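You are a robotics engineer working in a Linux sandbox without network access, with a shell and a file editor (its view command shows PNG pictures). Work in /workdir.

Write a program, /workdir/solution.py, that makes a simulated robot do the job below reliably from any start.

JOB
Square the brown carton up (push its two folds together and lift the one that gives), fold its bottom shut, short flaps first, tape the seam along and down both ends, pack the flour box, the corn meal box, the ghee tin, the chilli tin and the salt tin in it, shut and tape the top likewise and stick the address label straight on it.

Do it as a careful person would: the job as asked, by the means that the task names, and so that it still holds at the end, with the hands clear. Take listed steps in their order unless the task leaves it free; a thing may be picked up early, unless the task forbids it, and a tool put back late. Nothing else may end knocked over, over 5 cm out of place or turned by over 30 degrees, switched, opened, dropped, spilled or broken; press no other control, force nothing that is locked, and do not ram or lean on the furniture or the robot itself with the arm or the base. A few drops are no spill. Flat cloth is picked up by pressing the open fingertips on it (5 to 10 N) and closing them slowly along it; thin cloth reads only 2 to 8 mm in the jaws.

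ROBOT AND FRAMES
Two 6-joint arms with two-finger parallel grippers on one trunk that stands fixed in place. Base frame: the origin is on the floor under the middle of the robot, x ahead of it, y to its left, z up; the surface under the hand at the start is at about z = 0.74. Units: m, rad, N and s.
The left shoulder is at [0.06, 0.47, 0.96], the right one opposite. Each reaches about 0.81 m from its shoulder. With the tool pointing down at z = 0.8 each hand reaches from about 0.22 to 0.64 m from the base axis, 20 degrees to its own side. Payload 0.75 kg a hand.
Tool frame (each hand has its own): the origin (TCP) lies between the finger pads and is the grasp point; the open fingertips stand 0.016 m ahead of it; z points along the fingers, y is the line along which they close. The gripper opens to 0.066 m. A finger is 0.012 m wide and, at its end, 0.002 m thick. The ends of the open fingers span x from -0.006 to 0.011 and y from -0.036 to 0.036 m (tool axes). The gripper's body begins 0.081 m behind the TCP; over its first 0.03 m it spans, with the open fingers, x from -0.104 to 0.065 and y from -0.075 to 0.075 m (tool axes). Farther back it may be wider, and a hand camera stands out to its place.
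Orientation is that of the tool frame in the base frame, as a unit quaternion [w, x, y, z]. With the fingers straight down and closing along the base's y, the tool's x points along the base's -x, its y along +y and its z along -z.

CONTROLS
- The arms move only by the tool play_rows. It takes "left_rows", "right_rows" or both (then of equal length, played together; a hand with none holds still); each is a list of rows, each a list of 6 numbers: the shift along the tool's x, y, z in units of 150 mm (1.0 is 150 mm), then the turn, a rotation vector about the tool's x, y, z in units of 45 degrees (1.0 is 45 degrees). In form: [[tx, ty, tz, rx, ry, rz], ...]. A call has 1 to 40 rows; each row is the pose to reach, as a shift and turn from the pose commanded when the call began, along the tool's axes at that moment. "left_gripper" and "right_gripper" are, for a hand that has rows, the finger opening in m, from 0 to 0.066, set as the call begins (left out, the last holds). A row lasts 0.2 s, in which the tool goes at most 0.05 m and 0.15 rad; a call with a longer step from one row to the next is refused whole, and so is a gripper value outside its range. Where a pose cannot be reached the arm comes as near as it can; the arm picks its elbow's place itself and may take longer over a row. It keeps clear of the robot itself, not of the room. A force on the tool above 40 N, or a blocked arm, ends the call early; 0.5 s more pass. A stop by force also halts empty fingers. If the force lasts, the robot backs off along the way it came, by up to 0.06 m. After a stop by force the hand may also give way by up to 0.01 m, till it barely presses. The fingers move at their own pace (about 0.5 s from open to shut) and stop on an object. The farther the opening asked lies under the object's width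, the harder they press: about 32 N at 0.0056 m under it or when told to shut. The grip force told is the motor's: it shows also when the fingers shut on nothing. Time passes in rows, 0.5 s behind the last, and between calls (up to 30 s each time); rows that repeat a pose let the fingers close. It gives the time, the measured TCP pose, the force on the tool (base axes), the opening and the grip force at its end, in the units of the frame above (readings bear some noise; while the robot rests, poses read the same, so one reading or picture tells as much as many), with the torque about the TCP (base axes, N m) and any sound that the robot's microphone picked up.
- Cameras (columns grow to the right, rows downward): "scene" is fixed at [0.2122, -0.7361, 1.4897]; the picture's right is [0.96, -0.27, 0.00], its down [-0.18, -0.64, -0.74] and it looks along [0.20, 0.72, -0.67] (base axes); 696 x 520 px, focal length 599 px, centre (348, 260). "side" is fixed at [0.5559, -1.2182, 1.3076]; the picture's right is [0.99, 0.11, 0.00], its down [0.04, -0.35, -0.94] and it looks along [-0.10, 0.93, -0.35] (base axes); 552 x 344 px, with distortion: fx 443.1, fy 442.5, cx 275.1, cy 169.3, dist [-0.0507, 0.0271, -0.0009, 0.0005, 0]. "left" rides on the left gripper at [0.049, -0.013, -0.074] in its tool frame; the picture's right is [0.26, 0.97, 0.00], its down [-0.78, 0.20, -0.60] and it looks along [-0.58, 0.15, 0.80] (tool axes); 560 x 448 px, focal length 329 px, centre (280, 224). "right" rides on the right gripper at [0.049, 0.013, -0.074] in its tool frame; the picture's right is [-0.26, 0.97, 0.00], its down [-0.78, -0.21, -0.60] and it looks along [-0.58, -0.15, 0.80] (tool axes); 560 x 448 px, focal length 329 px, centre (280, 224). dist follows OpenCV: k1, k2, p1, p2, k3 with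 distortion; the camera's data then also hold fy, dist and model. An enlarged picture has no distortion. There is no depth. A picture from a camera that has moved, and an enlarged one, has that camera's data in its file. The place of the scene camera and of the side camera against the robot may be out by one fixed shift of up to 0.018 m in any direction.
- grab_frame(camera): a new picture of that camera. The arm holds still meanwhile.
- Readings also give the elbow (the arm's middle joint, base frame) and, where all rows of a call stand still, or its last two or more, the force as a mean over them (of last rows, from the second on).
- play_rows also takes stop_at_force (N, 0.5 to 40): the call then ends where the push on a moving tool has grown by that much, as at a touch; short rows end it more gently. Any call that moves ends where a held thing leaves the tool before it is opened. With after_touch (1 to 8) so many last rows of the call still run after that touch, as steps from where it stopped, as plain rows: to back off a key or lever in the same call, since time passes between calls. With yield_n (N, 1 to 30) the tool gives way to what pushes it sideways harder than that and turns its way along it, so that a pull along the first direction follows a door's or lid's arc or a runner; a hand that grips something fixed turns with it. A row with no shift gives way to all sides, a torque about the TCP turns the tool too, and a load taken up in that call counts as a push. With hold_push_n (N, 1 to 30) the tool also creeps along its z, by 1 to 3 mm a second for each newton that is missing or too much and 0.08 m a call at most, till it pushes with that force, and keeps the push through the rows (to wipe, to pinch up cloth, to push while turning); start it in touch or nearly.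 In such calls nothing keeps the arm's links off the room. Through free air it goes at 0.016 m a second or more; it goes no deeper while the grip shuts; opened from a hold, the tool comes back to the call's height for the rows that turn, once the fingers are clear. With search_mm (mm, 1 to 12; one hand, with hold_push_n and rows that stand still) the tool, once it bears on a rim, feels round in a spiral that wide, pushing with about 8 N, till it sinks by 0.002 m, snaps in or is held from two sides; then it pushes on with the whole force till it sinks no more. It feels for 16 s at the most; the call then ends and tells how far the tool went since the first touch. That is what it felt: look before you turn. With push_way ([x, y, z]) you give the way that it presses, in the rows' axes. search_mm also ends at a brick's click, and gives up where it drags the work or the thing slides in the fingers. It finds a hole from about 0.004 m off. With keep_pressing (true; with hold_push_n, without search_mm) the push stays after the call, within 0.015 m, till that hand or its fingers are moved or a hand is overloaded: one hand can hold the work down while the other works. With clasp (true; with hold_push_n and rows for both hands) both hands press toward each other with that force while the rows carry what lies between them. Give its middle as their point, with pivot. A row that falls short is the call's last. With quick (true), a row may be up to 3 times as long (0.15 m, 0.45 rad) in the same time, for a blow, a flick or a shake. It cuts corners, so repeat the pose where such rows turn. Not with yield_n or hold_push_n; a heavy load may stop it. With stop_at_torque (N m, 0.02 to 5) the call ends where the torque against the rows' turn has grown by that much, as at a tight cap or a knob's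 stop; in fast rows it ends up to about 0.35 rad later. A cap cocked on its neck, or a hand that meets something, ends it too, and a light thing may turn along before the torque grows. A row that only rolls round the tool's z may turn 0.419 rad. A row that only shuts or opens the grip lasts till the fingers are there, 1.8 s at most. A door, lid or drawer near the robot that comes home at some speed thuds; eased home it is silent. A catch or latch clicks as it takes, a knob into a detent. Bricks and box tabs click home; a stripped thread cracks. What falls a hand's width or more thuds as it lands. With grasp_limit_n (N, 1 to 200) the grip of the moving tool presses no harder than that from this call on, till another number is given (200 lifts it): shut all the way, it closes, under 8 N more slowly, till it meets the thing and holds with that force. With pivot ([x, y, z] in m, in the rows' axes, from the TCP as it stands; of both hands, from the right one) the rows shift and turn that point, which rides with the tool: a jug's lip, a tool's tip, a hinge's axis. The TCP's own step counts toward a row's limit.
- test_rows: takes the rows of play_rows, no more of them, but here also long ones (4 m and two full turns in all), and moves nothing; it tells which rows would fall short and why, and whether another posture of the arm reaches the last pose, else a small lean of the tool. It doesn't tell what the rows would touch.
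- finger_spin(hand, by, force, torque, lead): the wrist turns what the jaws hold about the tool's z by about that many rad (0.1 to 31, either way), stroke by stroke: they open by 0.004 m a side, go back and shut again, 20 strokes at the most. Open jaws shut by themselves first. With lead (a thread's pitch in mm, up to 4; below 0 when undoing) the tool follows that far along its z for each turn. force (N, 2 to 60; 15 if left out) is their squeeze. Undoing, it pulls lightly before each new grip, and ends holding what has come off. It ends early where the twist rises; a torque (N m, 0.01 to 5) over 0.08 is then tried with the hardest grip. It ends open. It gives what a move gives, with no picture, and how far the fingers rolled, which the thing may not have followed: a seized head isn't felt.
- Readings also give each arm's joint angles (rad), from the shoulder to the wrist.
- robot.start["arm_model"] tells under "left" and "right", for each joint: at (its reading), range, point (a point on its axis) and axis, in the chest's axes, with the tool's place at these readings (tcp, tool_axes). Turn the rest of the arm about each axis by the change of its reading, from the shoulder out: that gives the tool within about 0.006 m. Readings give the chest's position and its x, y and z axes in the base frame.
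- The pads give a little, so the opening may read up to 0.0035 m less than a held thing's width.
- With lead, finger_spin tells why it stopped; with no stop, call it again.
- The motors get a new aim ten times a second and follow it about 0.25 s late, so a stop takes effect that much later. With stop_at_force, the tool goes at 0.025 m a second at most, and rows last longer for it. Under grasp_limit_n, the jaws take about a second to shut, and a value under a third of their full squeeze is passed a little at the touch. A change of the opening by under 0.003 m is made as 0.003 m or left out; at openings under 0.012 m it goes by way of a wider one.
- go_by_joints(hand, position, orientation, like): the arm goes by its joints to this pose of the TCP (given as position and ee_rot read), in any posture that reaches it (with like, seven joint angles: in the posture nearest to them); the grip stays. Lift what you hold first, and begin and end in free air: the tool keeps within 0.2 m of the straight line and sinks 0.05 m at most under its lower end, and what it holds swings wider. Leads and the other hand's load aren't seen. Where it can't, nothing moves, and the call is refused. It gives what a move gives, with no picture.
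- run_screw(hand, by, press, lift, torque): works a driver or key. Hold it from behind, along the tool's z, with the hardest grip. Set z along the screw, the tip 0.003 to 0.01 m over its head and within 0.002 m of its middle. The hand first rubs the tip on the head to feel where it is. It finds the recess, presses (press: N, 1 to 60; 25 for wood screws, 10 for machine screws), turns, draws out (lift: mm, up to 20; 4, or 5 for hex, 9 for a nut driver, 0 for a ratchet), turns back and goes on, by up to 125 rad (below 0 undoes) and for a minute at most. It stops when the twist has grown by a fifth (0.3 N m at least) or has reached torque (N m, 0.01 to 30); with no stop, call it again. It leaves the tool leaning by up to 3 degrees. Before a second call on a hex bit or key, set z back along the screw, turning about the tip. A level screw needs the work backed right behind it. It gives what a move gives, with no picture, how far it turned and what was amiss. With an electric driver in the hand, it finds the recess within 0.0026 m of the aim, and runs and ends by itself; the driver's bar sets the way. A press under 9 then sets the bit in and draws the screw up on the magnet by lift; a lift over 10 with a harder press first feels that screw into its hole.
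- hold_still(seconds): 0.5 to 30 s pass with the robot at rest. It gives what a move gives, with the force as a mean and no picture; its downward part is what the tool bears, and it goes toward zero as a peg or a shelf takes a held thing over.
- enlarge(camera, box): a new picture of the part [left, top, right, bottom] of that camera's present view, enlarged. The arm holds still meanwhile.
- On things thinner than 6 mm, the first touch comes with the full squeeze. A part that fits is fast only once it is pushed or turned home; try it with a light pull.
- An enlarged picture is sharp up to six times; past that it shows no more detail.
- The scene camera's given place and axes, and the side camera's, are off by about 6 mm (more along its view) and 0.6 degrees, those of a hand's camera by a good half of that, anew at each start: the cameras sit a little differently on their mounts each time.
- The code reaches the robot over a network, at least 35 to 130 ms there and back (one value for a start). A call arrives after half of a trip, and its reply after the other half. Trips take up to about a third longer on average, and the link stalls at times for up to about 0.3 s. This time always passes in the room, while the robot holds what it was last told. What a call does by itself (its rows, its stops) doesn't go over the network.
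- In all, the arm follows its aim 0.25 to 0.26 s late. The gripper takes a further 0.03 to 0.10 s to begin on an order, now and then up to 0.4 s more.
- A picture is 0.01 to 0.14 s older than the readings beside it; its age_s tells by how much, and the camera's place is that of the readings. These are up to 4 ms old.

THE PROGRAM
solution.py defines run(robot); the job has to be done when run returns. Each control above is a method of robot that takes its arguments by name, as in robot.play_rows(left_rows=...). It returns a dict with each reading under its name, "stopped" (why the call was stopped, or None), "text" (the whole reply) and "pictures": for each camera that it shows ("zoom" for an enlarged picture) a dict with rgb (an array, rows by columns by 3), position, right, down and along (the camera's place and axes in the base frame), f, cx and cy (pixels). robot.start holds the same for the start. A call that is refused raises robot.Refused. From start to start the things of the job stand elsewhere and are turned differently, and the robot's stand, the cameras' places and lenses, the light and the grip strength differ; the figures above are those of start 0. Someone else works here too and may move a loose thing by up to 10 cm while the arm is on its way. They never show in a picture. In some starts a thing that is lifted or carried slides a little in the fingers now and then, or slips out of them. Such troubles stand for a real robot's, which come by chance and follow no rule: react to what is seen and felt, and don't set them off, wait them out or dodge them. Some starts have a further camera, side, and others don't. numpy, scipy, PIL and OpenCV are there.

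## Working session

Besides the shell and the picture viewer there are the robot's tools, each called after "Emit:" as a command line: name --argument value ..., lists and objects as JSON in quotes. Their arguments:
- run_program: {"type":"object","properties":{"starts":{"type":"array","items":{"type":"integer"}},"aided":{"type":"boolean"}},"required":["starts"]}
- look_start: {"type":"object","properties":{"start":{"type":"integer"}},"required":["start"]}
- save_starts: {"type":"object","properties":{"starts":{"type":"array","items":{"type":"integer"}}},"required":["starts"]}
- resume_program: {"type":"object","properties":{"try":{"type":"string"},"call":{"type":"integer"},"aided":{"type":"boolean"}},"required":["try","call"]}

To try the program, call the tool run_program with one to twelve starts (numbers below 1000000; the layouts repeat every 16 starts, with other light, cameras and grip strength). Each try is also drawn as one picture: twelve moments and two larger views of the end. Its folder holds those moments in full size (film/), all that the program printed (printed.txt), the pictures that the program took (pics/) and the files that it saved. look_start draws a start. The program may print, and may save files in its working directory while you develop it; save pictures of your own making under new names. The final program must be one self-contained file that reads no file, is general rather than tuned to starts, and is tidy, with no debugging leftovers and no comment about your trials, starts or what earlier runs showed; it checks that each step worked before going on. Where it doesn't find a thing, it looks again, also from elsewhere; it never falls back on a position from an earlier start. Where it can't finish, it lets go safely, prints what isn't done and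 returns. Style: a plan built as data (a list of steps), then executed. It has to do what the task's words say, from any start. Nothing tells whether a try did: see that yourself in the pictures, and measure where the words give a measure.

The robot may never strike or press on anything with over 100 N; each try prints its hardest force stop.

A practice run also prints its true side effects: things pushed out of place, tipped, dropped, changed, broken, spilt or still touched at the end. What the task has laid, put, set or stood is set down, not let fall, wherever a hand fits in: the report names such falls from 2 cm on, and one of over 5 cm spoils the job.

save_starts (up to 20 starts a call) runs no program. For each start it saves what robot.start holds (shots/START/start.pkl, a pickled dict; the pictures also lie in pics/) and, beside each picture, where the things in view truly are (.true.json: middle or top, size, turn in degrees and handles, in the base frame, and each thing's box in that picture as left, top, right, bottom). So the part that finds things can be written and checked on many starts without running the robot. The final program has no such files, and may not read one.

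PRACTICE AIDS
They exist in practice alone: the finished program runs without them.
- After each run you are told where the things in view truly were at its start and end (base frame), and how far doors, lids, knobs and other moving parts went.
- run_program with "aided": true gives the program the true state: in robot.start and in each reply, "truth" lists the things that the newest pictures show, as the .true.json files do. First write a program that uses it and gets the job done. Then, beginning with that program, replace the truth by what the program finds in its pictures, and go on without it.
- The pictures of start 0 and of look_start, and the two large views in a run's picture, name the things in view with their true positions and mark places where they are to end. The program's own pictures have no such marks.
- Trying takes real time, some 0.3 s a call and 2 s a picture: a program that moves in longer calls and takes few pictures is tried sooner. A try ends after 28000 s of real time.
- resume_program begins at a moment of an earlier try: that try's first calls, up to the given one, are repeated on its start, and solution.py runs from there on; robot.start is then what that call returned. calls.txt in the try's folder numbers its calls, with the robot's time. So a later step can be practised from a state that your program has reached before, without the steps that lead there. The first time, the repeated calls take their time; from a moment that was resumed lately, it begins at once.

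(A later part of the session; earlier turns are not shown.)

```bash
cd /workdir/dev && ls -la && wc -l *.py && cat b && cat core.py
```

```text
total 236
drwxr-xr-x 4 agent agent  4096 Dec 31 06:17 .
drwxr-xr-x 8 agent agent  4096 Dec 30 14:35 ..
-rwxr-xr-x 1 agent agent   211 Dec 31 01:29 b
-rw-r--r-- 1 agent agent  2215 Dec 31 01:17 c1.py
-rw-r--r-- 1 agent agent 17967 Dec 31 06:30 core.py
-rw-r--r-- 1 agent agent  9407 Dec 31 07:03 dbg.py
-rwxr-xr-x 1 agent agent   229 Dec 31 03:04 dr
-rw-r--r-- 1 agent agent  3077 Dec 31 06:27 dry.py
-rw-r--r-- 1 agent agent  2040 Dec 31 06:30 dryhook.py
-rw-r--r-- 1 agent agent   259 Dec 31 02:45 ed.py
-rw-r--r-- 1 agent agent 10380 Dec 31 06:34 j0.py
-rw-r--r-- 1 agent agent 10150 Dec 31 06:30 j1.py
-rw-r--r-- 1 agent agent 13955 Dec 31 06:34 j2.py
-rw-r--r-- 1 agent agent 11114 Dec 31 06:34 j3.py
-rw-r--r-- 1 agent agent  5900 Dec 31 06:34 j4.py
-rw-r--r-- 1 agent agent  2744 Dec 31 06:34 j5.py
-rwxr-xr-x 1 agent agent   209 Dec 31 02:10 lg
-rwxr-xr-x 1 agent agent   105 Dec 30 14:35 mk.sh
-rwxr-xr-x 1 agent agent  1462 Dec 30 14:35 mont.py
-rw-r--r-- 1 agent agent   522 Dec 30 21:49 off.py
drwxr-xr-x 2 agent agent  4096 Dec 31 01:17 old
-rw-r--r-- 1 agent agent  1397 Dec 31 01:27 p1.py
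-rw-r--r-- 1 agent agent  2842 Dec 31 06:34 plan.py
-rw-r--r-- 1 agent agent  9308 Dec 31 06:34 poses.py
-rw-r--r-- 1 agent agent   956 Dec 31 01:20 recal.py
-rwxr-xr-x 1 agent agent   193 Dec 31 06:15 sec
-rw-r--r-- 1 agent agent  1373 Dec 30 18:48 topv.py
-rw-r--r-- 1 agent agent  1822 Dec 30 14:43 ut.py
-rw-r--r-- 1 agent agent   766 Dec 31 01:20 v1.py
-rw-r--r-- 1 agent agent   766 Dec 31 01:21 v2.py
-rw-r--r-- 1 agent agent   607 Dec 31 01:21 v3.py
-rw-r--r-- 1 agent agent  1020 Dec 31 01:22 v4.py
-rw-r--r-- 1 agent agent   350 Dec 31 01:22 v5.py
-rw-r--r-- 1 agent agent   153 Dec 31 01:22 v6.py
-rw-r--r-- 1 agent agent 17078 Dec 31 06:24 vis.py
-rw-r--r-- 1 agent agent  2660 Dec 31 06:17 vt.py
drwxr-xr-x 2 agent agent  4096 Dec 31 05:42 x
    41 c1.py
   424 core.py
   148 dbg.py
    39 dry.py
    24 dryhook.py
     4 ed.py
   220 j0.py
   217 j1.py
   285 j2.py
   243 j3.py
   134 j4.py
    60 j5.py
    31 mont.py
    14 off.py
    17 p1.py
    63 plan.py
   190 poses.py
    17 recal.py
    22 topv.py
    28 ut.py
    11 v1.py
    17 v2.py
     8 v3.py
    17 v4.py
     7 v5.py
     3 v6.py
   309 vis.py
    38 vt.py
  2631 total
#!/bin/bash
# b [extra python lines]: builds the development solution
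cd /workdir/dev; printf '%s\n' "$@" > /tmp/extra.py
./mk.sh core.py vis.py j0.py j1.py poses.py $(ls j[2-9].py) plan.py dbg.py /tmp/extra.py
import collections
import contextlib
import copy
import itertools
import math

import cv2
import numpy as np
from scipy.ndimage import map_coordinates
from scipy.spatial.transform import Rotation

rad, deg = math.radians, math.degrees
X, Y, UP = np.eye(3)
TABLE = 0.74
TIP = 0.016


class Trouble(Exception):
    """A step did not work and cannot be mended."""


# ---------------------------------------------------------------- geometry

def unit(v):
    v = np.asarray(v, float)
    return v / np.linalg.norm(v)


def heading(angle):
    return np.array([math.cos(angle), math.sin(angle), 0.0])


def wrap(angle, period=2 * math.pi):
    return (angle + period / 2) % period - period / 2


def rotm(axis, angle):
    x, y, z = unit(axis)
    K = np.array([[0, -z, y], [z, 0, -x], [-y, x, 0]])
    return np.eye(3) + math.sin(angle) * K + (1 - math.cos(angle)) * K @ K


def rotvec(R):
    return Rotation.from_matrix(R).as_rotvec()


def pose(p, R=None):
    T = np.eye(4)
    T[:3, 3] = p
    if R is not None:
        T[:3, :3] = R
    return T


def level(p, yaw):
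    return pose(p, rotm(UP, yaw))


def inv(T):
    return pose(-T[:3, :3].T @ T[:3, 3], T[:3, :3].T)


def at(T, p):
    return np.asarray(p, float) @ T[:3, :3].T + T[:3, 3]


def axes(z, y=None, x=None):
    """The rotation with this z axis whose y (or x) axis lies nearest to the one given."""
    z = unit(z)
    if y is not None:
        y = unit(np.asarray(y, float) - z * np.dot(y, z))
        return np.column_stack([np.cross(y, z), y, z])
    x = unit(np.asarray(x, float) - z * np.dot(x, z))
    return np.column_stack([x, np.cross(z, x), z])


def slant(degrees, toward):
    """The direction that leans so far from straight down toward a level one."""
    return -UP * math.cos(rad(degrees)) + np.asarray(toward) * math.sin(rad(degrees))


def tip(p, R):
    """The tool pose whose fingertips stand at p."""
    return pose(np.asarray(p, float) - TIP * R[:, 2], R)


def shifted(T, d):
    return pose(T[:3, 3] + np.asarray(d, float), T[:3, :3])


def backed(T, d):
    return shifted(T, -d * T[:3, 2])


def swung(T, point, axis, angle):
    R = rotm(axis, angle)
    return pose(point + R @ (T[:3, 3] - point), R @ T[:3, :3])


def blend(A, B, s):
    turn = Rotation.from_rotvec(s * rotvec(A[:3, :3].T @ B[:3, :3])).as_matrix()
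    return pose(A[:3, 3] + s * (B[:3, 3] - A[:3, 3]), A[:3, :3] @ turn)


def carried(T, A, B):
    """T, shifted and turned on the spot as much as it takes from A to B."""
    return pose(T[:3, 3] + B[:3, 3] - A[:3, 3], B[:3, :3] @ A[:3, :3].T @ T[:3, :3])


def twist(v):
    return pose(v[3:], Rotation.from_rotvec(v[:3]).as_matrix())


def yaw_of(T):
    return math.atan2(T[1, 0], T[0, 0])


def apart(A, B):
    return np.linalg.norm(A[:3, 3] - B[:3, 3]), np.linalg.norm(rotvec(A[:3, :3].T @ B[:3, :3]))


def camera_pose(picture):
    return pose(picture["position"], np.column_stack([picture[k] for k in ("right", "down", "along")]))


# ---------------------------------------------------------------- the arms

REACH, FULL_REACH, ELBOW_ROOM = 0.585, 0.599, 0.05
JOINTS = [0, 1, 3, 4, 5, 6]
STIFFNESS = np.array([65.0, 300, 300, 30, 80, 13])
HAND = np.array([[0, 0.036, TIP], [0, -0.036, TIP], [0, 0.075, -0.078], [0, -0.075, -0.078], [0.066, 0, -0.075],
                 [-0.11, 0, -0.10], [-0.11, 0, -0.145], [0.04, 0, -0.2], [-0.04, 0, -0.2]])


class Arm:
    """One arm: its kinematics, its readings, where it is meant to be (aim) and what it was told (cmd)."""

    def __init__(self, name, start):
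        model, chest = start["arm_model"][name], np.array(start["chest position"])
        self.name = name
        self.side = 1 if name == "left" else -1
        self.zero = np.array(model["at"])[JOINTS]
        self.limits = np.array(model["range"])[JOINTS]
        self.points = np.array(model["point"])[JOINTS] + chest
        self.axes = np.array([unit(model["axis"][i]) for i in JOINTS])
        R = np.array(model["tool_axes"]).T
        self.home = pose(np.array(model["tcp"]) + chest, axes(R[:, 2], y=R[:, 1]))
        self.shoulder = self.points[1]
        self.wall = abs(self.shoulder[1]) + 0.15
        self.offset, self.lens = np.zeros(6), np.zeros(6)
        self.park = pose([0.33, 0.33 * self.side, 1.03], axes(-UP, y=Y))
        self.hold(None)
        self.read(start)
        self.rebase()
        self.mount = inv(self.reading) @ camera_pose(start["pictures"][name])

    def read(self, reply):
        n = self.name
        w, x, y, z = reply[n + "_ee_rot"]
        self.reading = pose(reply[n + "_position"], Rotation.from_quat([x, y, z, w]).as_matrix())
        self.q = np.array(reply[n + "_joint angles"])[JOINTS]
        self.T = self.corrected(self.reading, self.q, self.offset)
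        self.gap = reply[n + "_finger_gap"]

    def corrected(self, T, q, offset):
        """Where the tool is when it reads T at the joint readings q, if these are out by offset."""
        return carried(T, self.fk(q - self.offset)[0], self.fk(q - self.offset + offset)[0])

    def calibrate(self, offset, lens):
        """Take over by how much the joints' readings and the place of the hand's camera are out."""
        self.aim = carried(self.aim, self.fk(self.q_aim)[0], self.fk(self.q_aim - self.offset + offset)[0])
        self.offset, self.lens = offset, lens
        self.T = self.corrected(self.reading, self.q, offset)

    def hold(self, weight, middle=(0, 0, 0), contact=(0, 0, TIP)):
        """Note what the hand carries: its weight (N), its middle and the point that it pushes with (tool frame)."""
        self.burden, self.contact = (weight or 0.0, np.array(middle, float)), np.array(contact, float)

    def rebase(self):
        """Begin anew from where the arm is, as the robot does after a stop."""
        self.aim, self.cmd = self.T, self.reading
        self.q_aim = self.ik(self.T, self.q)[0]
        self.slack, self.push, self.trim = np.zeros(6), np.zeros(3), np.zeros(3)

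    @property
    def tips(self):
        return at(self.T, [0, 0, TIP])

    @property
    def lag(self):
        """How far the fingertips are short of their aim."""
        return at(self.aim, [0, 0, TIP]) - self.tips

    def fk(self, q):
        R, t = np.eye(3), np.zeros(3)
        points, lines = np.empty((6, 3)), np.empty((6, 3))
        for i in range(6):
            points[i], lines[i] = R @ self.points[i] + t, R @ self.axes[i]
            R = R @ rotm(self.axes[i], q[i] + self.offset[i] - self.zero[i])
            t = points[i] - R @ self.points[i]
        return pose(t, R) @ self.home, points, lines

    def ik(self, T, q, rounds=40):
        q = np.array(q, float)
        for _ in range(rounds):
            F, points, lines = self.fk(q)
            e = np.r_[T[:3, 3] - F[:3, 3], 0.2 * rotvec(T[:3, :3] @ F[:3, :3].T)]
            if np.linalg.norm(e) < 1e-4:
                break
            J = np.vstack([np.cross(lines, F[:3, 3] - points).T, 0.2 * lines.T])
            d = J.T @ np.linalg.solve(J @ J.T + 1e-4 * np.eye(6), e)
            q = np.clip(q + d * min(1, 0.4 / np.abs(d).max()), self.limits[:, 0], self.limits[:, 1])
        return q, np.linalg.norm(e)

    def postures(self, T):
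        """The joint angles, elbow up, that reach T."""
        found = []
        for roll in (-2.2, -0.7, 0.7, 2.2):
            for bend in (-1.0, 1.0):
                for spin in (-1.6, 1.6):
                    q, miss = self.ik(T, [0.6, 0.3, 1.5, roll, bend, spin], 25)
                    if miss < 3e-4 and all(np.abs(q - other).max() > 0.1 for other in found):
                        found.append(q)
        return found

    def room(self, q, poses):
        """How far (rad) the joints stay from their limits and from a stretched wrist along poses; -1 if out of reach."""
        least, T = 1.0, self.fk(q)[0]
        for goal in poses:
            d, a = apart(T, goal)
            n = max(1, math.ceil(max(d / 0.04, a / 0.15)))
            for i in range(n):
                nxt, miss = self.ik(blend(T, goal, (i + 1) / n), q, 12)
                if miss > 3e-4 or np.abs(nxt - q).max() > 0.7:
                    return -1.0
                q = nxt
                least = min(least, (q - self.limits[:, 0]).min(), (self.limits[:, 1] - q).min(), abs(q[4]))
            T = goal
        return least

    def route(self, q_goal):
        """Joint angles by which the wrist turns evenly to q_goal while no part of the hand sinks on the way."""
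        ends = self.aim, self.fk(q_goal)[0]
        lowest = [at(T, HAND)[:, 2].min() for T in ends]
        n = math.ceil(max(apart(*ends)[0] / 0.035, np.abs(q_goal - self.q_aim).max() / 0.1, 1))
        way = []
        for s in np.arange(1, n) / n:
            q = self.q_aim + s * (q_goal - self.q_aim)
            for _ in range(8):
                F, points, lines = self.fk(q)
                e = blend(*ends, s)[:3, 3] - F[:3, 3]
                e[2] = lowest[0] + s * (lowest[1] - lowest[0]) - at(F, HAND)[:, 2].min()
                e = self.drawn_in(shifted(F, e), 1.0)[:3, 3] - F[:3, 3]
                J = np.cross(lines[:3], F[:3, 3] - points[:3]).T
                q[:3] += np.clip(J.T @ np.linalg.solve(J @ J.T + 2e-3 * np.eye(3), e), -0.2, 0.2)
                q[2] = np.clip(q[2], 0.6, 2.8)
            way.append(q)
        return way + [q_goal]

    def span(self, T):
        """How far the wrist is from the shoulder with the tool at T."""
        return np.linalg.norm(at(T, [0, 0, -0.2]) - self.shoulder)

    def elbow_out(self, T):
        """How far the elbow, if it folds back, stands out to the left of the shoulder with the tool at T."""
        d = at(T, [0, 0, -0.2]) - self.shoulder
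        rise = math.atan2(d[2], math.hypot(*d[:2])) + math.acos(min(np.linalg.norm(d) / 0.606, 1))
        return 0.306 * min(math.cos(rise), 0) * unit(d[:2])[1]

    def drawn_in(self, T, reach=FULL_REACH):
        """T, shifted level as far as it takes to bring the wrist within reach and to keep hand and elbow off the wall."""
        T = shifted(T, min(self.wall - np.interp(T[2, 3], [0.82, 0.9], [0, 0.02]) - at(T, HAND)[:, 1].max(), 0) * Y)
        d = at(T, [0, 0, -0.2]) - self.shoulder
        out = unit(d * [1, 1, 0])
        while self.elbow_out(T) > ELBOW_ROOM:
            T = shifted(T, 0.002 * out)
        return shifted(T, min(math.sqrt(max(reach ** 2 - d[2] ** 2, 0)) - d @ out, 0) * out)

    def gaze(self, eye, target, down=-UP):
        """The tool pose that puts the hand's camera at eye, with target in its picture above the fingers."""
        return pose(eye, axes(np.asarray(target) - eye, y=down) @ rotm(X, -0.2)) @ inv(self.mount)

    def give(self, way):
        """How far (m) the fingertips yield along way for each newton along it."""
        F, points, lines = self.fk(self.q_aim)
        return float(((np.cross(lines, at(F, self.contact) - points) @ way) ** 2 / STIFFNESS).sum())

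    def advance(self, T, push):
        """Aim at T with this push at the fingertips; returns the pose to command, which leads by the joints' give."""
        q, _ = self.ik(shifted(T, self.trim), self.q_aim)
        F, points, lines = self.fk(q)
        lever = np.cross(lines[1], points[4] - points[1])[2]
        low = np.array([-0.003, min(0.068 * lever, -0.008), -0.016, -0.003, -0.004, -0.004])
        high = np.array([0.003, 0.010 * lever, 0.0, 0.003, 0.004, 0.004])
        give = np.cross(lines, at(F, self.contact) - points) / STIFFNESS[:, None]
        sag = np.cross(lines, at(F, self.burden[1]) - points)[:, 2] * self.burden[0] / STIFFNESS
        self.slack = np.clip(self.slack + 3 * (q - self.q_aim) + 4 * give @ (push - self.push), low, high)
        self.aim, self.q_aim, self.push = T, q, push
        if self.side > 0: watch_wall(points[2], T)  #D
        return carried(shifted(T, self.trim), F, self.fk(q - self.offset + self.slack + sag + give @ push)[0])


class Bot:
    """Moves both arms through absolute poses."""

    def __init__(self, robot):
        self.robot = robot
        self.last, self.sounds = robot.start, ""
        self.L, self.R = Arm("left", robot.start), Arm("right", robot.start)
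        self.arms = (self.L, self.R)

    def took(self, reply):
        self.last = reply
        self.sounds += str(reply.get("heard") or "") + " "
        for arm in self.arms:
            arm.read(reply)
        return reply

    def listen(self):
        """What has been heard since the last time."""
        sounds, self.sounds = self.sounds, ""
        return sounds

    def tell(self, arm, T, q):
        """Command the pose T outright, in the posture q."""
        x, y, z, w = Rotation.from_matrix(T[:3, :3]).as_quat()
        like = np.insert(q, 2, 0.0).tolist()
        try:
            self.took(self.robot.go_by_joints(hand=arm.name, position=T[:3, 3].tolist(), orientation=[w, x, y, z], like=like))
        except self.robot.Refused:
            log("      REFUSED", sys.exc_info()[1])  #D
            return False
        arm.cmd = T
        return not self.last["stopped"]

    def anchor(self, arm):
        """Make the arm's command the one that keeps it where it is, after it has fallen short."""
        log("      ANCHOR", arm.name, mm(arm.lag))  #D
        slack = arm.slack
        arm.rebase()
        arm.slack = slack
        arm.cmd = arm.advance(arm.aim, arm.push)
        self.tell(arm, arm.cmd, arm.q)

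    def change_posture(self, arm, q_goal):
        """Go to q_goal by rows, but by the joints where the wrist passes through its stretched position."""
        log("      route", arm.name, arm.q_aim.round(2), q_goal.round(2)) if VERBOSE else 0  #D
        way, side = arm.route(q_goal), np.sign(arm.q_aim[4])
        before = [q for q in way if q[4] * side > 0.25 or q_goal[4] * side > 0]
        after = [q for q in way[len(before):] if q[4] * side < -0.25] or way[len(before):][-1:]
        if before and self.move({arm: [arm.fk(q)[0] for q in before]}, step=0.04, turn=0.14):
            return
        if after:
            arm.q_aim = after[0]
            if not self.tell(arm, arm.advance(arm.fk(after[0])[0], arm.push), after[0]):
                return self.anchor(arm)
            self.move({arm: [arm.fk(q)[0] for q in after]}, step=0.04, turn=0.14)

    def ready(self, arm, poses):
        """Take the arm through free air to the first of poses, in a posture from which it can follow the others."""
        arm.trim, poses = np.zeros(3), [arm.drawn_in(T) for T in poses]
        for attempt in range(3):
            if attempt and arm.tips[2] < TABLE + 0.2:
                self.move({arm: shifted(arm.aim, 0.06 * UP)})
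            if arm.room(arm.q_aim, poses) > 0.15:
                self.move({arm: poses[0]}, step=0.04, turn=0.13)
            else:
                scored = [(min(arm.room(q, poses), 0.3) - 0.03 * np.abs(q - arm.q).sum(), tuple(q)) for q in arm.postures(poses[0])]
                if not scored or max(scored)[0] < -0.5:
                    break
                self.change_posture(arm, np.array(max(scored)[1]))
            if apart(arm.T, arm.aim)[0] > 0.025:
                self.anchor(arm)
            arm.q_aim = arm.ik(arm.aim, arm.q)[0]
            if apart(arm.aim, poses[0])[0] < 0.001 and arm.room(arm.q_aim, poses) > 0:
                return
        raise Trouble(f"the {arm.name} arm cannot reach its work")

    def settle(self, *arms):
        """Make up, in the moves that follow, for how far these hands rest from their aims in free air."""
        for arm in arms:
            arm.trim = np.clip(arm.trim + arm.lag, -0.02, 0.02)

    def move(self, ways, grips=None, pushes=None, step=0.03, turn=0.11, rest=0, **options):
        """Take each arm in ways through its poses, together. Returns why it was stopped, or None."""
        grips, pushes = grips or {}, pushes or {}
        ways = {arm: [arm.drawn_in(T) for T in np.reshape(w, (-1, 4, 4))] for arm, w in ways.items()}
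        for arm in list(grips) + list(pushes):
            ways.setdefault(arm, [arm.aim])
        legs = max(len(w) for w in ways.values())
        ways = {arm: [arm.aim] + w + [w[-1]] * (legs - len(w)) for arm, w in ways.items()}
        aims = {arm: [] for arm in ways}
        for i in range(legs):
            spans = [apart(w[i], w[i + 1]) for w in ways.values()]
            n = max(1, *(math.ceil(max(d / step, a / turn)) for d, a in spans))
            for arm, w in ways.items():
                aims[arm] += [arm.drawn_in(blend(w[i], w[i + 1], (j + 1) / n)) for j in range(n)]
        cmds = {}
        for arm, poses in aims.items():
            first, last = arm.push, np.asarray(pushes.get(arm, np.zeros(3)), float)
            cmds[arm] = [arm.cmd] + [arm.advance(T, first + (last - first) * (j + 1) / len(poses)) for j, T in enumerate(poses)]
        rows = {arm: [] for arm in ways}
        for i in range(len(next(iter(aims.values())))):
            spans = [apart(c[i], c[i + 1]) for c in cmds.values()]
            n = max(1, *(math.ceil(max(d / min(0.048, step + 0.008), a / 0.145)) for d, a in spans))
            for arm, c in cmds.items():
                rows[arm] += [blend(c[i], c[i + 1], (j + 1) / n) for j in range(n)]
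        for arm in rows:
            rows[arm] += rows[arm][-1:] * rest
        for i in range(0, len(next(iter(rows.values()))), 40):
            call = dict(options)
            for arm, poses in rows.items():
                steps = [inv(arm.cmd) @ T for T in poses[i:i + 40]]
                call[arm.name + "_rows"] = [np.r_[D[:3, 3] / 0.15, rotvec(D[:3, :3]) / (math.pi / 4)].tolist() for D in steps]
                arm.cmd = poses[i:i + 40][-1]
                if i == 0 and arm in grips:
                    call[arm.name + "_gripper"] = float(grips[arm])
            stopped = self.took(self.robot.play_rows(**call))["stopped"]
            if stopped or "out of reach" in self.last["text"]:
                for arm in rows:
                    (Arm.rebase if stopped else self.anchor)(arm)
                return stopped or "out of reach"
        return None
```

```bash
cd /workdir/dev && cat j3.py
```

```text
# ---------------------------------------------------------------- tape

def gun_poses(job, F):
    """The right hand's way to the handle of the gun that lies at F, and up from there."""
    T = shifted(F, 0.029 * UP) @ ON_HANDLE
    return [above(job.R, T, 0.2), backed(T, 0.06), T, above(job.R, T, 0.28)]


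def handy(job, F, then):
    """Whether the right arm can take the gun at F and go on to the poses then without turning its wrist over."""
    poses = [job.R.drawn_in(T) for T in gun_poses(job, F) + then]
    return any(job.R.room(q, poses) > 0.08 for q in job.R.postures(poses[0]))


def turn_gun(job, F, then):
    """Slide the gun, with the hand the other way round on its handle, from F to its place, turned so that it lies handy."""
    R = job.R
    goals = [job.gun_home @ level([0, 0, 0], rad(turn)) for turn in (0, -8, -16, -24, 8, 16, 24)]
    job.gun_home = next((G for G in goals if handy(job, G, then)), None)
    if job.gun_home is None:
        raise Trouble("the tape gun lies out of the hand's range")
    way = [gun_poses(job, blend(F, job.gun_home, s))[2] @ level([0, 0, 0], math.pi) for s in np.linspace(0, 1, 4)]
    job.ready(R, [above(R, way[0], 0.15)] + way)
    job.move({R: above(R, way[0], 0.05)}, grips={R: 0.066})
    job.settle(R)
    job.move({R: way[0]}, step=0.012)
    job.move({}, grips={R: 0}, rest=4, grasp_limit_n=200)
    job.move({R: way}, step=0.01, turn=0.06, rest=1)
    job.move({}, grips={R: 0.055}, rest=2)
    job.move({R: above(R, way[-1], 0.2)})
    job.spots["tape gun"] = job.gun_home


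def take_gun(job, then):
    """Take the tape gun by its handle, in a posture that suits the poses then, and lift it."""
    R = job.R
    for _ in range(8):
        F = seek(job, "tape gun")
        if job.gun_home is None or not job.has_gun and apart(F, job.gun_home)[0] > 0.04:
            job.gun_home = F
        if not handy(job, F, then):
            turn_gun(job, F, then)
            continue
        job.ready(R, gun_poses(job, F) + then)
        job.move({R: gun_poses(job, F)[1]}, grips={R: 0.055})
        seen = track("tape gun", job.view(R), F)
        _, _, T, lifted = gun_poses(job, F if seen is None else seen)
        if seen is not None:
            job.spots["tape gun"] = seen
            job.settle(R)
            job.move({R: [backed(T, 0.04), T]}, step=0.012)
            job.move({}, grips={R: 0}, rest=8, grasp_limit_n=11)
            if R.gap > 0.0235:
                job.wait(1.5)
            brief("shut", "R", False); check_gun(job, ON_HANDLE)  #D
            if holds_gun(job):
                job.has_gun = True
                grip_gun(job, SAGGED)
                if not job.move({R: [shifted(T, 0.12 * UP), lifted]}, step=0.02) and holds_gun(job):
                    job.move({}, grips={R: 0}, rest=3, grasp_limit_n=200)
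                    log("      grip force", job.last["right_gripper_force"])  #D
                    R.trim = np.zeros(3)
                    check_gun(job, SAGGED)  #D
                    return
                R.hold(None)
        job.move({}, grips={R: 0.066}, rest=2)
        job.move({R: lifted})
    raise Trouble("the tape gun could not be picked up")


def holds_gun(job):
    return 0.017 < job.R.gap < 0.027


def grip_gun(job, H):
    """Note that the right hand is at H in the gun's frame."""
    job.grip = H
    job.R.hold(4.0, at(inv(H), [0.025, 0, -0.004]), at(inv(H), ROLLER))


def put_gun_back(job):
    """Lay the gun down where it was taken: its head touches first, and the handle turns back in the fingers."""
    R, T = job.R, gun_poses(job, job.gun_home)[2]
    R.trim = np.zeros(3)
    job.move({R: [above(R, shifted(T, -0.03 * Y), 0.28), shifted(T, 0.12 * UP)]})
    job.settle(R)
    job.move({R: shifted(T, 0.02 * UP)}, step=0.012)
    R.hold(None)
    job.move({R: T}, step=0.006, rest=1)
    brief("gun down", "R", False); check_gun(job, ON_HANDLE)  #D
    job.move({}, grips={R: 0.045}, rest=2)
    job.move({R: [shifted(T, 0.05 * UP), above(R, T, 0.25)]})
    job.move({}, grips={R: 0.066})
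    job.spots["tape gun"], job.has_gun = job.gun_home, False
    check_spot(job, "tape gun")  #D


class Snag(Trouble):
    """The tape gun did not run as it should."""


def run_gun(job, top, places, along=0, up=0, step=0.007):
    """Lead the gun through places (see gun_at), pushing along the seam and upward. Returns what was heard."""
    B, R = job.box, job.R
    stopped = job.move({R: [B @ gun_at(top, *place) @ job.grip for place in places]}, pushes={R: along * B[:3, 0] + up * UP}, step=step)
    check_roller(job, top, places[-1])  #D
    behind = (at(R.aim, R.contact) - at(R.T, R.contact)) @ B[:3, 0]
    if stopped or not holds_gun(job) or up and behind > 0.022:
        raise Snag
    return job.listen()


def unrolled(sounds):
    return "rip" in sounds and "snap" not in sounds


def line_up(job, top):
    """Learn how the gun hangs in the fingers, from where the left camera sees its roller against the seam. Returns whether it does."""
    B, view = job.box @ pose(top * UP), job.view(job.L)
    roller = at(inv(B) @ job.R.T @ inv(job.grip), ROLLER)
    ys = np.arange(-0.08, 0.0801, 0.001)
    across = lambda image, *ends: view.sample(image, view.pixels(at(B, np.linspace(*ends, 20)[:, None] + ys[:, None] * Y))).mean(0)
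    lid = across(view.light, -0.065 * X, -0.035 * X)
    seam = ys[np.argmax((np.minimum(np.roll(lid, 4), np.roll(lid, -4)) - lid) * (np.abs(ys) < 0.02))]
    band = across((2 * view.colour("orange") - 1) * (1 - view.hidden), *(roller * [1, 0, 1] + [0.01, 0, z] for z in (-0.004, 0.016)))
    match = np.convolve(band, np.r_[-np.ones(6), np.ones(49), -np.ones(6)] / 61, "same")
    miss = ys[np.argmax(match)] - seam - roller[1]
    log("      line up: seam", mm(seam), "roller", mm(ys[np.argmax(match)] - seam), "miss", mm(miss), round(match.max(), 2), "view", view.n)  #D
    if match.max() > 0.2:
        grip_gun(job, swung(job.grip, job.grip[:3, 3], Y, miss / 0.18))
    return match.max() > 0.2


def up_the_far_end(job, top):
    """Listen for the height at which the tape takes, above any that comes up from below, and roll it up to the edge."""
    run_gun(job, top, [BEFORE_THE_FAR_END], step=0.03)
    for _ in range(2):
        run_gun(job, top, [on_far_end(0.022, 0.015)], step=0.015)
        if not line_up(job, top):
            return False
    run_gun(job, top, [on_far_end(-0.066, 0.015)], step=0.02)
    job.settle(job.R)
    z, took = -0.071, None
    while z < (-0.03 if took is None else min(took + 0.036, 0.002)):
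        z += 0.005
        sounds = run_gun(job, top, [on_far_end(z)], 6)
        if "snap" in sounds or "rip" in sounds and took is None:
            took = z
    run_gun(job, top, [on_far_end(z, 0.002)])
    return took is not None and took < -0.03


def onto_the_lid(job, top):
    """Lift the roller over the far edge and roll it on till the tape holds the flaps."""
    run_gun(job, top, [(-0.124, 0.026, 8), on_seam(-0.086, 0.016)])
    line_up(job, top)
    return unrolled(run_gun(job, top, [on_seam(-0.086, 0.01)]) + run_gun(job, top, [on_seam(-0.086)], 0, -6, 0.004)
                    + run_gun(job, top, [on_seam(-0.06)], 0, -6, 0.005))


def along_the_seam(job, top):
    """Move the left hand off the seam, which the tape now holds, and roll on to the near edge."""
    L, B = job.L, job.box
    job.move({L: B @ over_seam(top, 0.01)}, rest=1)
    job.move({L: [B @ over_seam(top, 0.03, 0.06), B @ over_seam(top, 0.07, 0.12), B @ shifted(over_seam(top, 0.08, 0.12), -0.16 * Y)]})
    job.ready(L, [B @ shifted(beside_seam(top, 0.06), -0.04 * Y), B @ beside_seam(top, 0)])
    job.move({L: B @ beside_seam(top, 0.03)}, grips={L: 0.05})
    job.move({L: B @ beside_seam(top, 0.004)}, pushes={L: -16 * UP}, step=0.01)
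    brief("beside", "L"); check_box(job)  #D
    return all(unrolled(run_gun(job, top, [on_seam(s)], 0, -6, 0.005)) for s in (-0.004, 0.052, 0.108))


def down_the_near_end(job, top):
    """Lift the roller over the near edge and roll it down the wall."""
    run_gun(job, top, [on_seam(0.116, 0.008)])
    run_gun(job, top, [on_near_end(0.02, 0.008), on_near_end(-0.016, 0.012)], step=0.012)
    job.settle(job.R)
    return "rip" in run_gun(job, top, [on_near_end(-0.016)], -6) + run_gun(job, top, [on_near_end(-0.046)], -6, 0, 0.004)


def hold_flaps(job, top):
    """Press both long flaps down, with the left hand's fingers astride the seam."""
    L, B = job.L, job.box
    job.ready(L, [B @ over_seam(top, 0.1), B @ over_seam(top, 0)])
    job.move({L: B @ over_seam(top, 0.07)}, grips={L: 0.066})
    job.settle(L)
    job.move({L: B @ over_seam(top, 0.013)}, pushes={L: -8 * UP}, step=0.01)
    job.move({}, grips={L: 0.035}, pushes={L: -8 * UP}, rest=1)
    job.move({L: B @ over_seam(top, 0.004)}, pushes={L: -20 * UP}, step=0.01, rest=1)
    brief("pressed", "L"); check_box(job)  #D


def tape(job, top):
    """Hold the long flaps down, run the gun up the far end, along the seam and down the near end, and pull it off there."""
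    L, R = job.L, job.R
    box = watch_box(job, job.views[0])
    take_gun(job, [job.box @ gun_at(top, *place) @ SAGGED for place in GUN_PLACES])
    right = box()[:3, 1]
    hold_flaps(job, top)
    job.listen()
    job.unbroken = False
    with contextlib.suppress(Snag):
        job.unbroken = all(stroke(job, top) for stroke in (up_the_far_end, onto_the_lid, along_the_seam, down_the_near_end))
    off = shifted(R.aim, -0.003 * R.push)
    job.move({R: off}, step=0.008)
    job.move({R: [shifted(off, 0.13 * right + 0.02 * UP), shifted(off, 0.2 * right + 0.15 * UP)]}, step=0.02)
    brief("away", "R"); check_gun(job, SAGGED)  #D
    job.move({L: shifted(L.aim, 0.006 * UP)})
    job.move({L: [shifted(L.aim, 0.04 * UP), shifted(L.aim, 0.09 * UP - 0.1 * right)]}, grips={L: 0.066})
    put_gun_back(job)


def strip_shows(job, points, normal):
    """The share of these points of the box at which the last pictures show tape, redder than the board to either side."""
    seen = np.zeros(len(points), bool)
    for view in job.views:
        if (at(inv(job.box), view.camera[:3, 3]) - points[0]) @ normal > 0.05:
            left, middle, right = (view.sample(view.warm, view.pixels(at(job.box, points + aside * Y))) for aside in (-0.052, 0, 0.052))
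            seen |= middle > np.maximum(left, right) + 0.1
    return seen.mean()


def taped(job):
    """Whether the tape was heard to come off in one piece, and is seen on the seam and down the near end."""
    top = LOW if job.upright else HIGH
    seam = [strip_shows(job, np.linspace([-0.095, y, top], [0.095, y, top], 20), UP) for y in (-0.008, 0.008)]
    end = strip_shows(job, np.linspace([0.1086, 0, top - 0.009], [0.1086, 0, top - 0.044], 12), X)
    log("   taped?", job.unbroken, np.round(seam, 2), end, job.flaps.round())  #D
    return job.unbroken and min(seam) > 0.88 and end > 0.7 and job.flaps[:2].min() > 75


def tape_bottom(job):
    shift_box(job, "bottom", TAPING[HIGH])
    tape(job, HIGH)
    measure_box(job, job.box, 90, 90)


def tape_top(job):
    shift_box(job, "top", TAPING[LOW])
    tape(job, LOW)
    measure_box(job, job.box, 90, 90)
```

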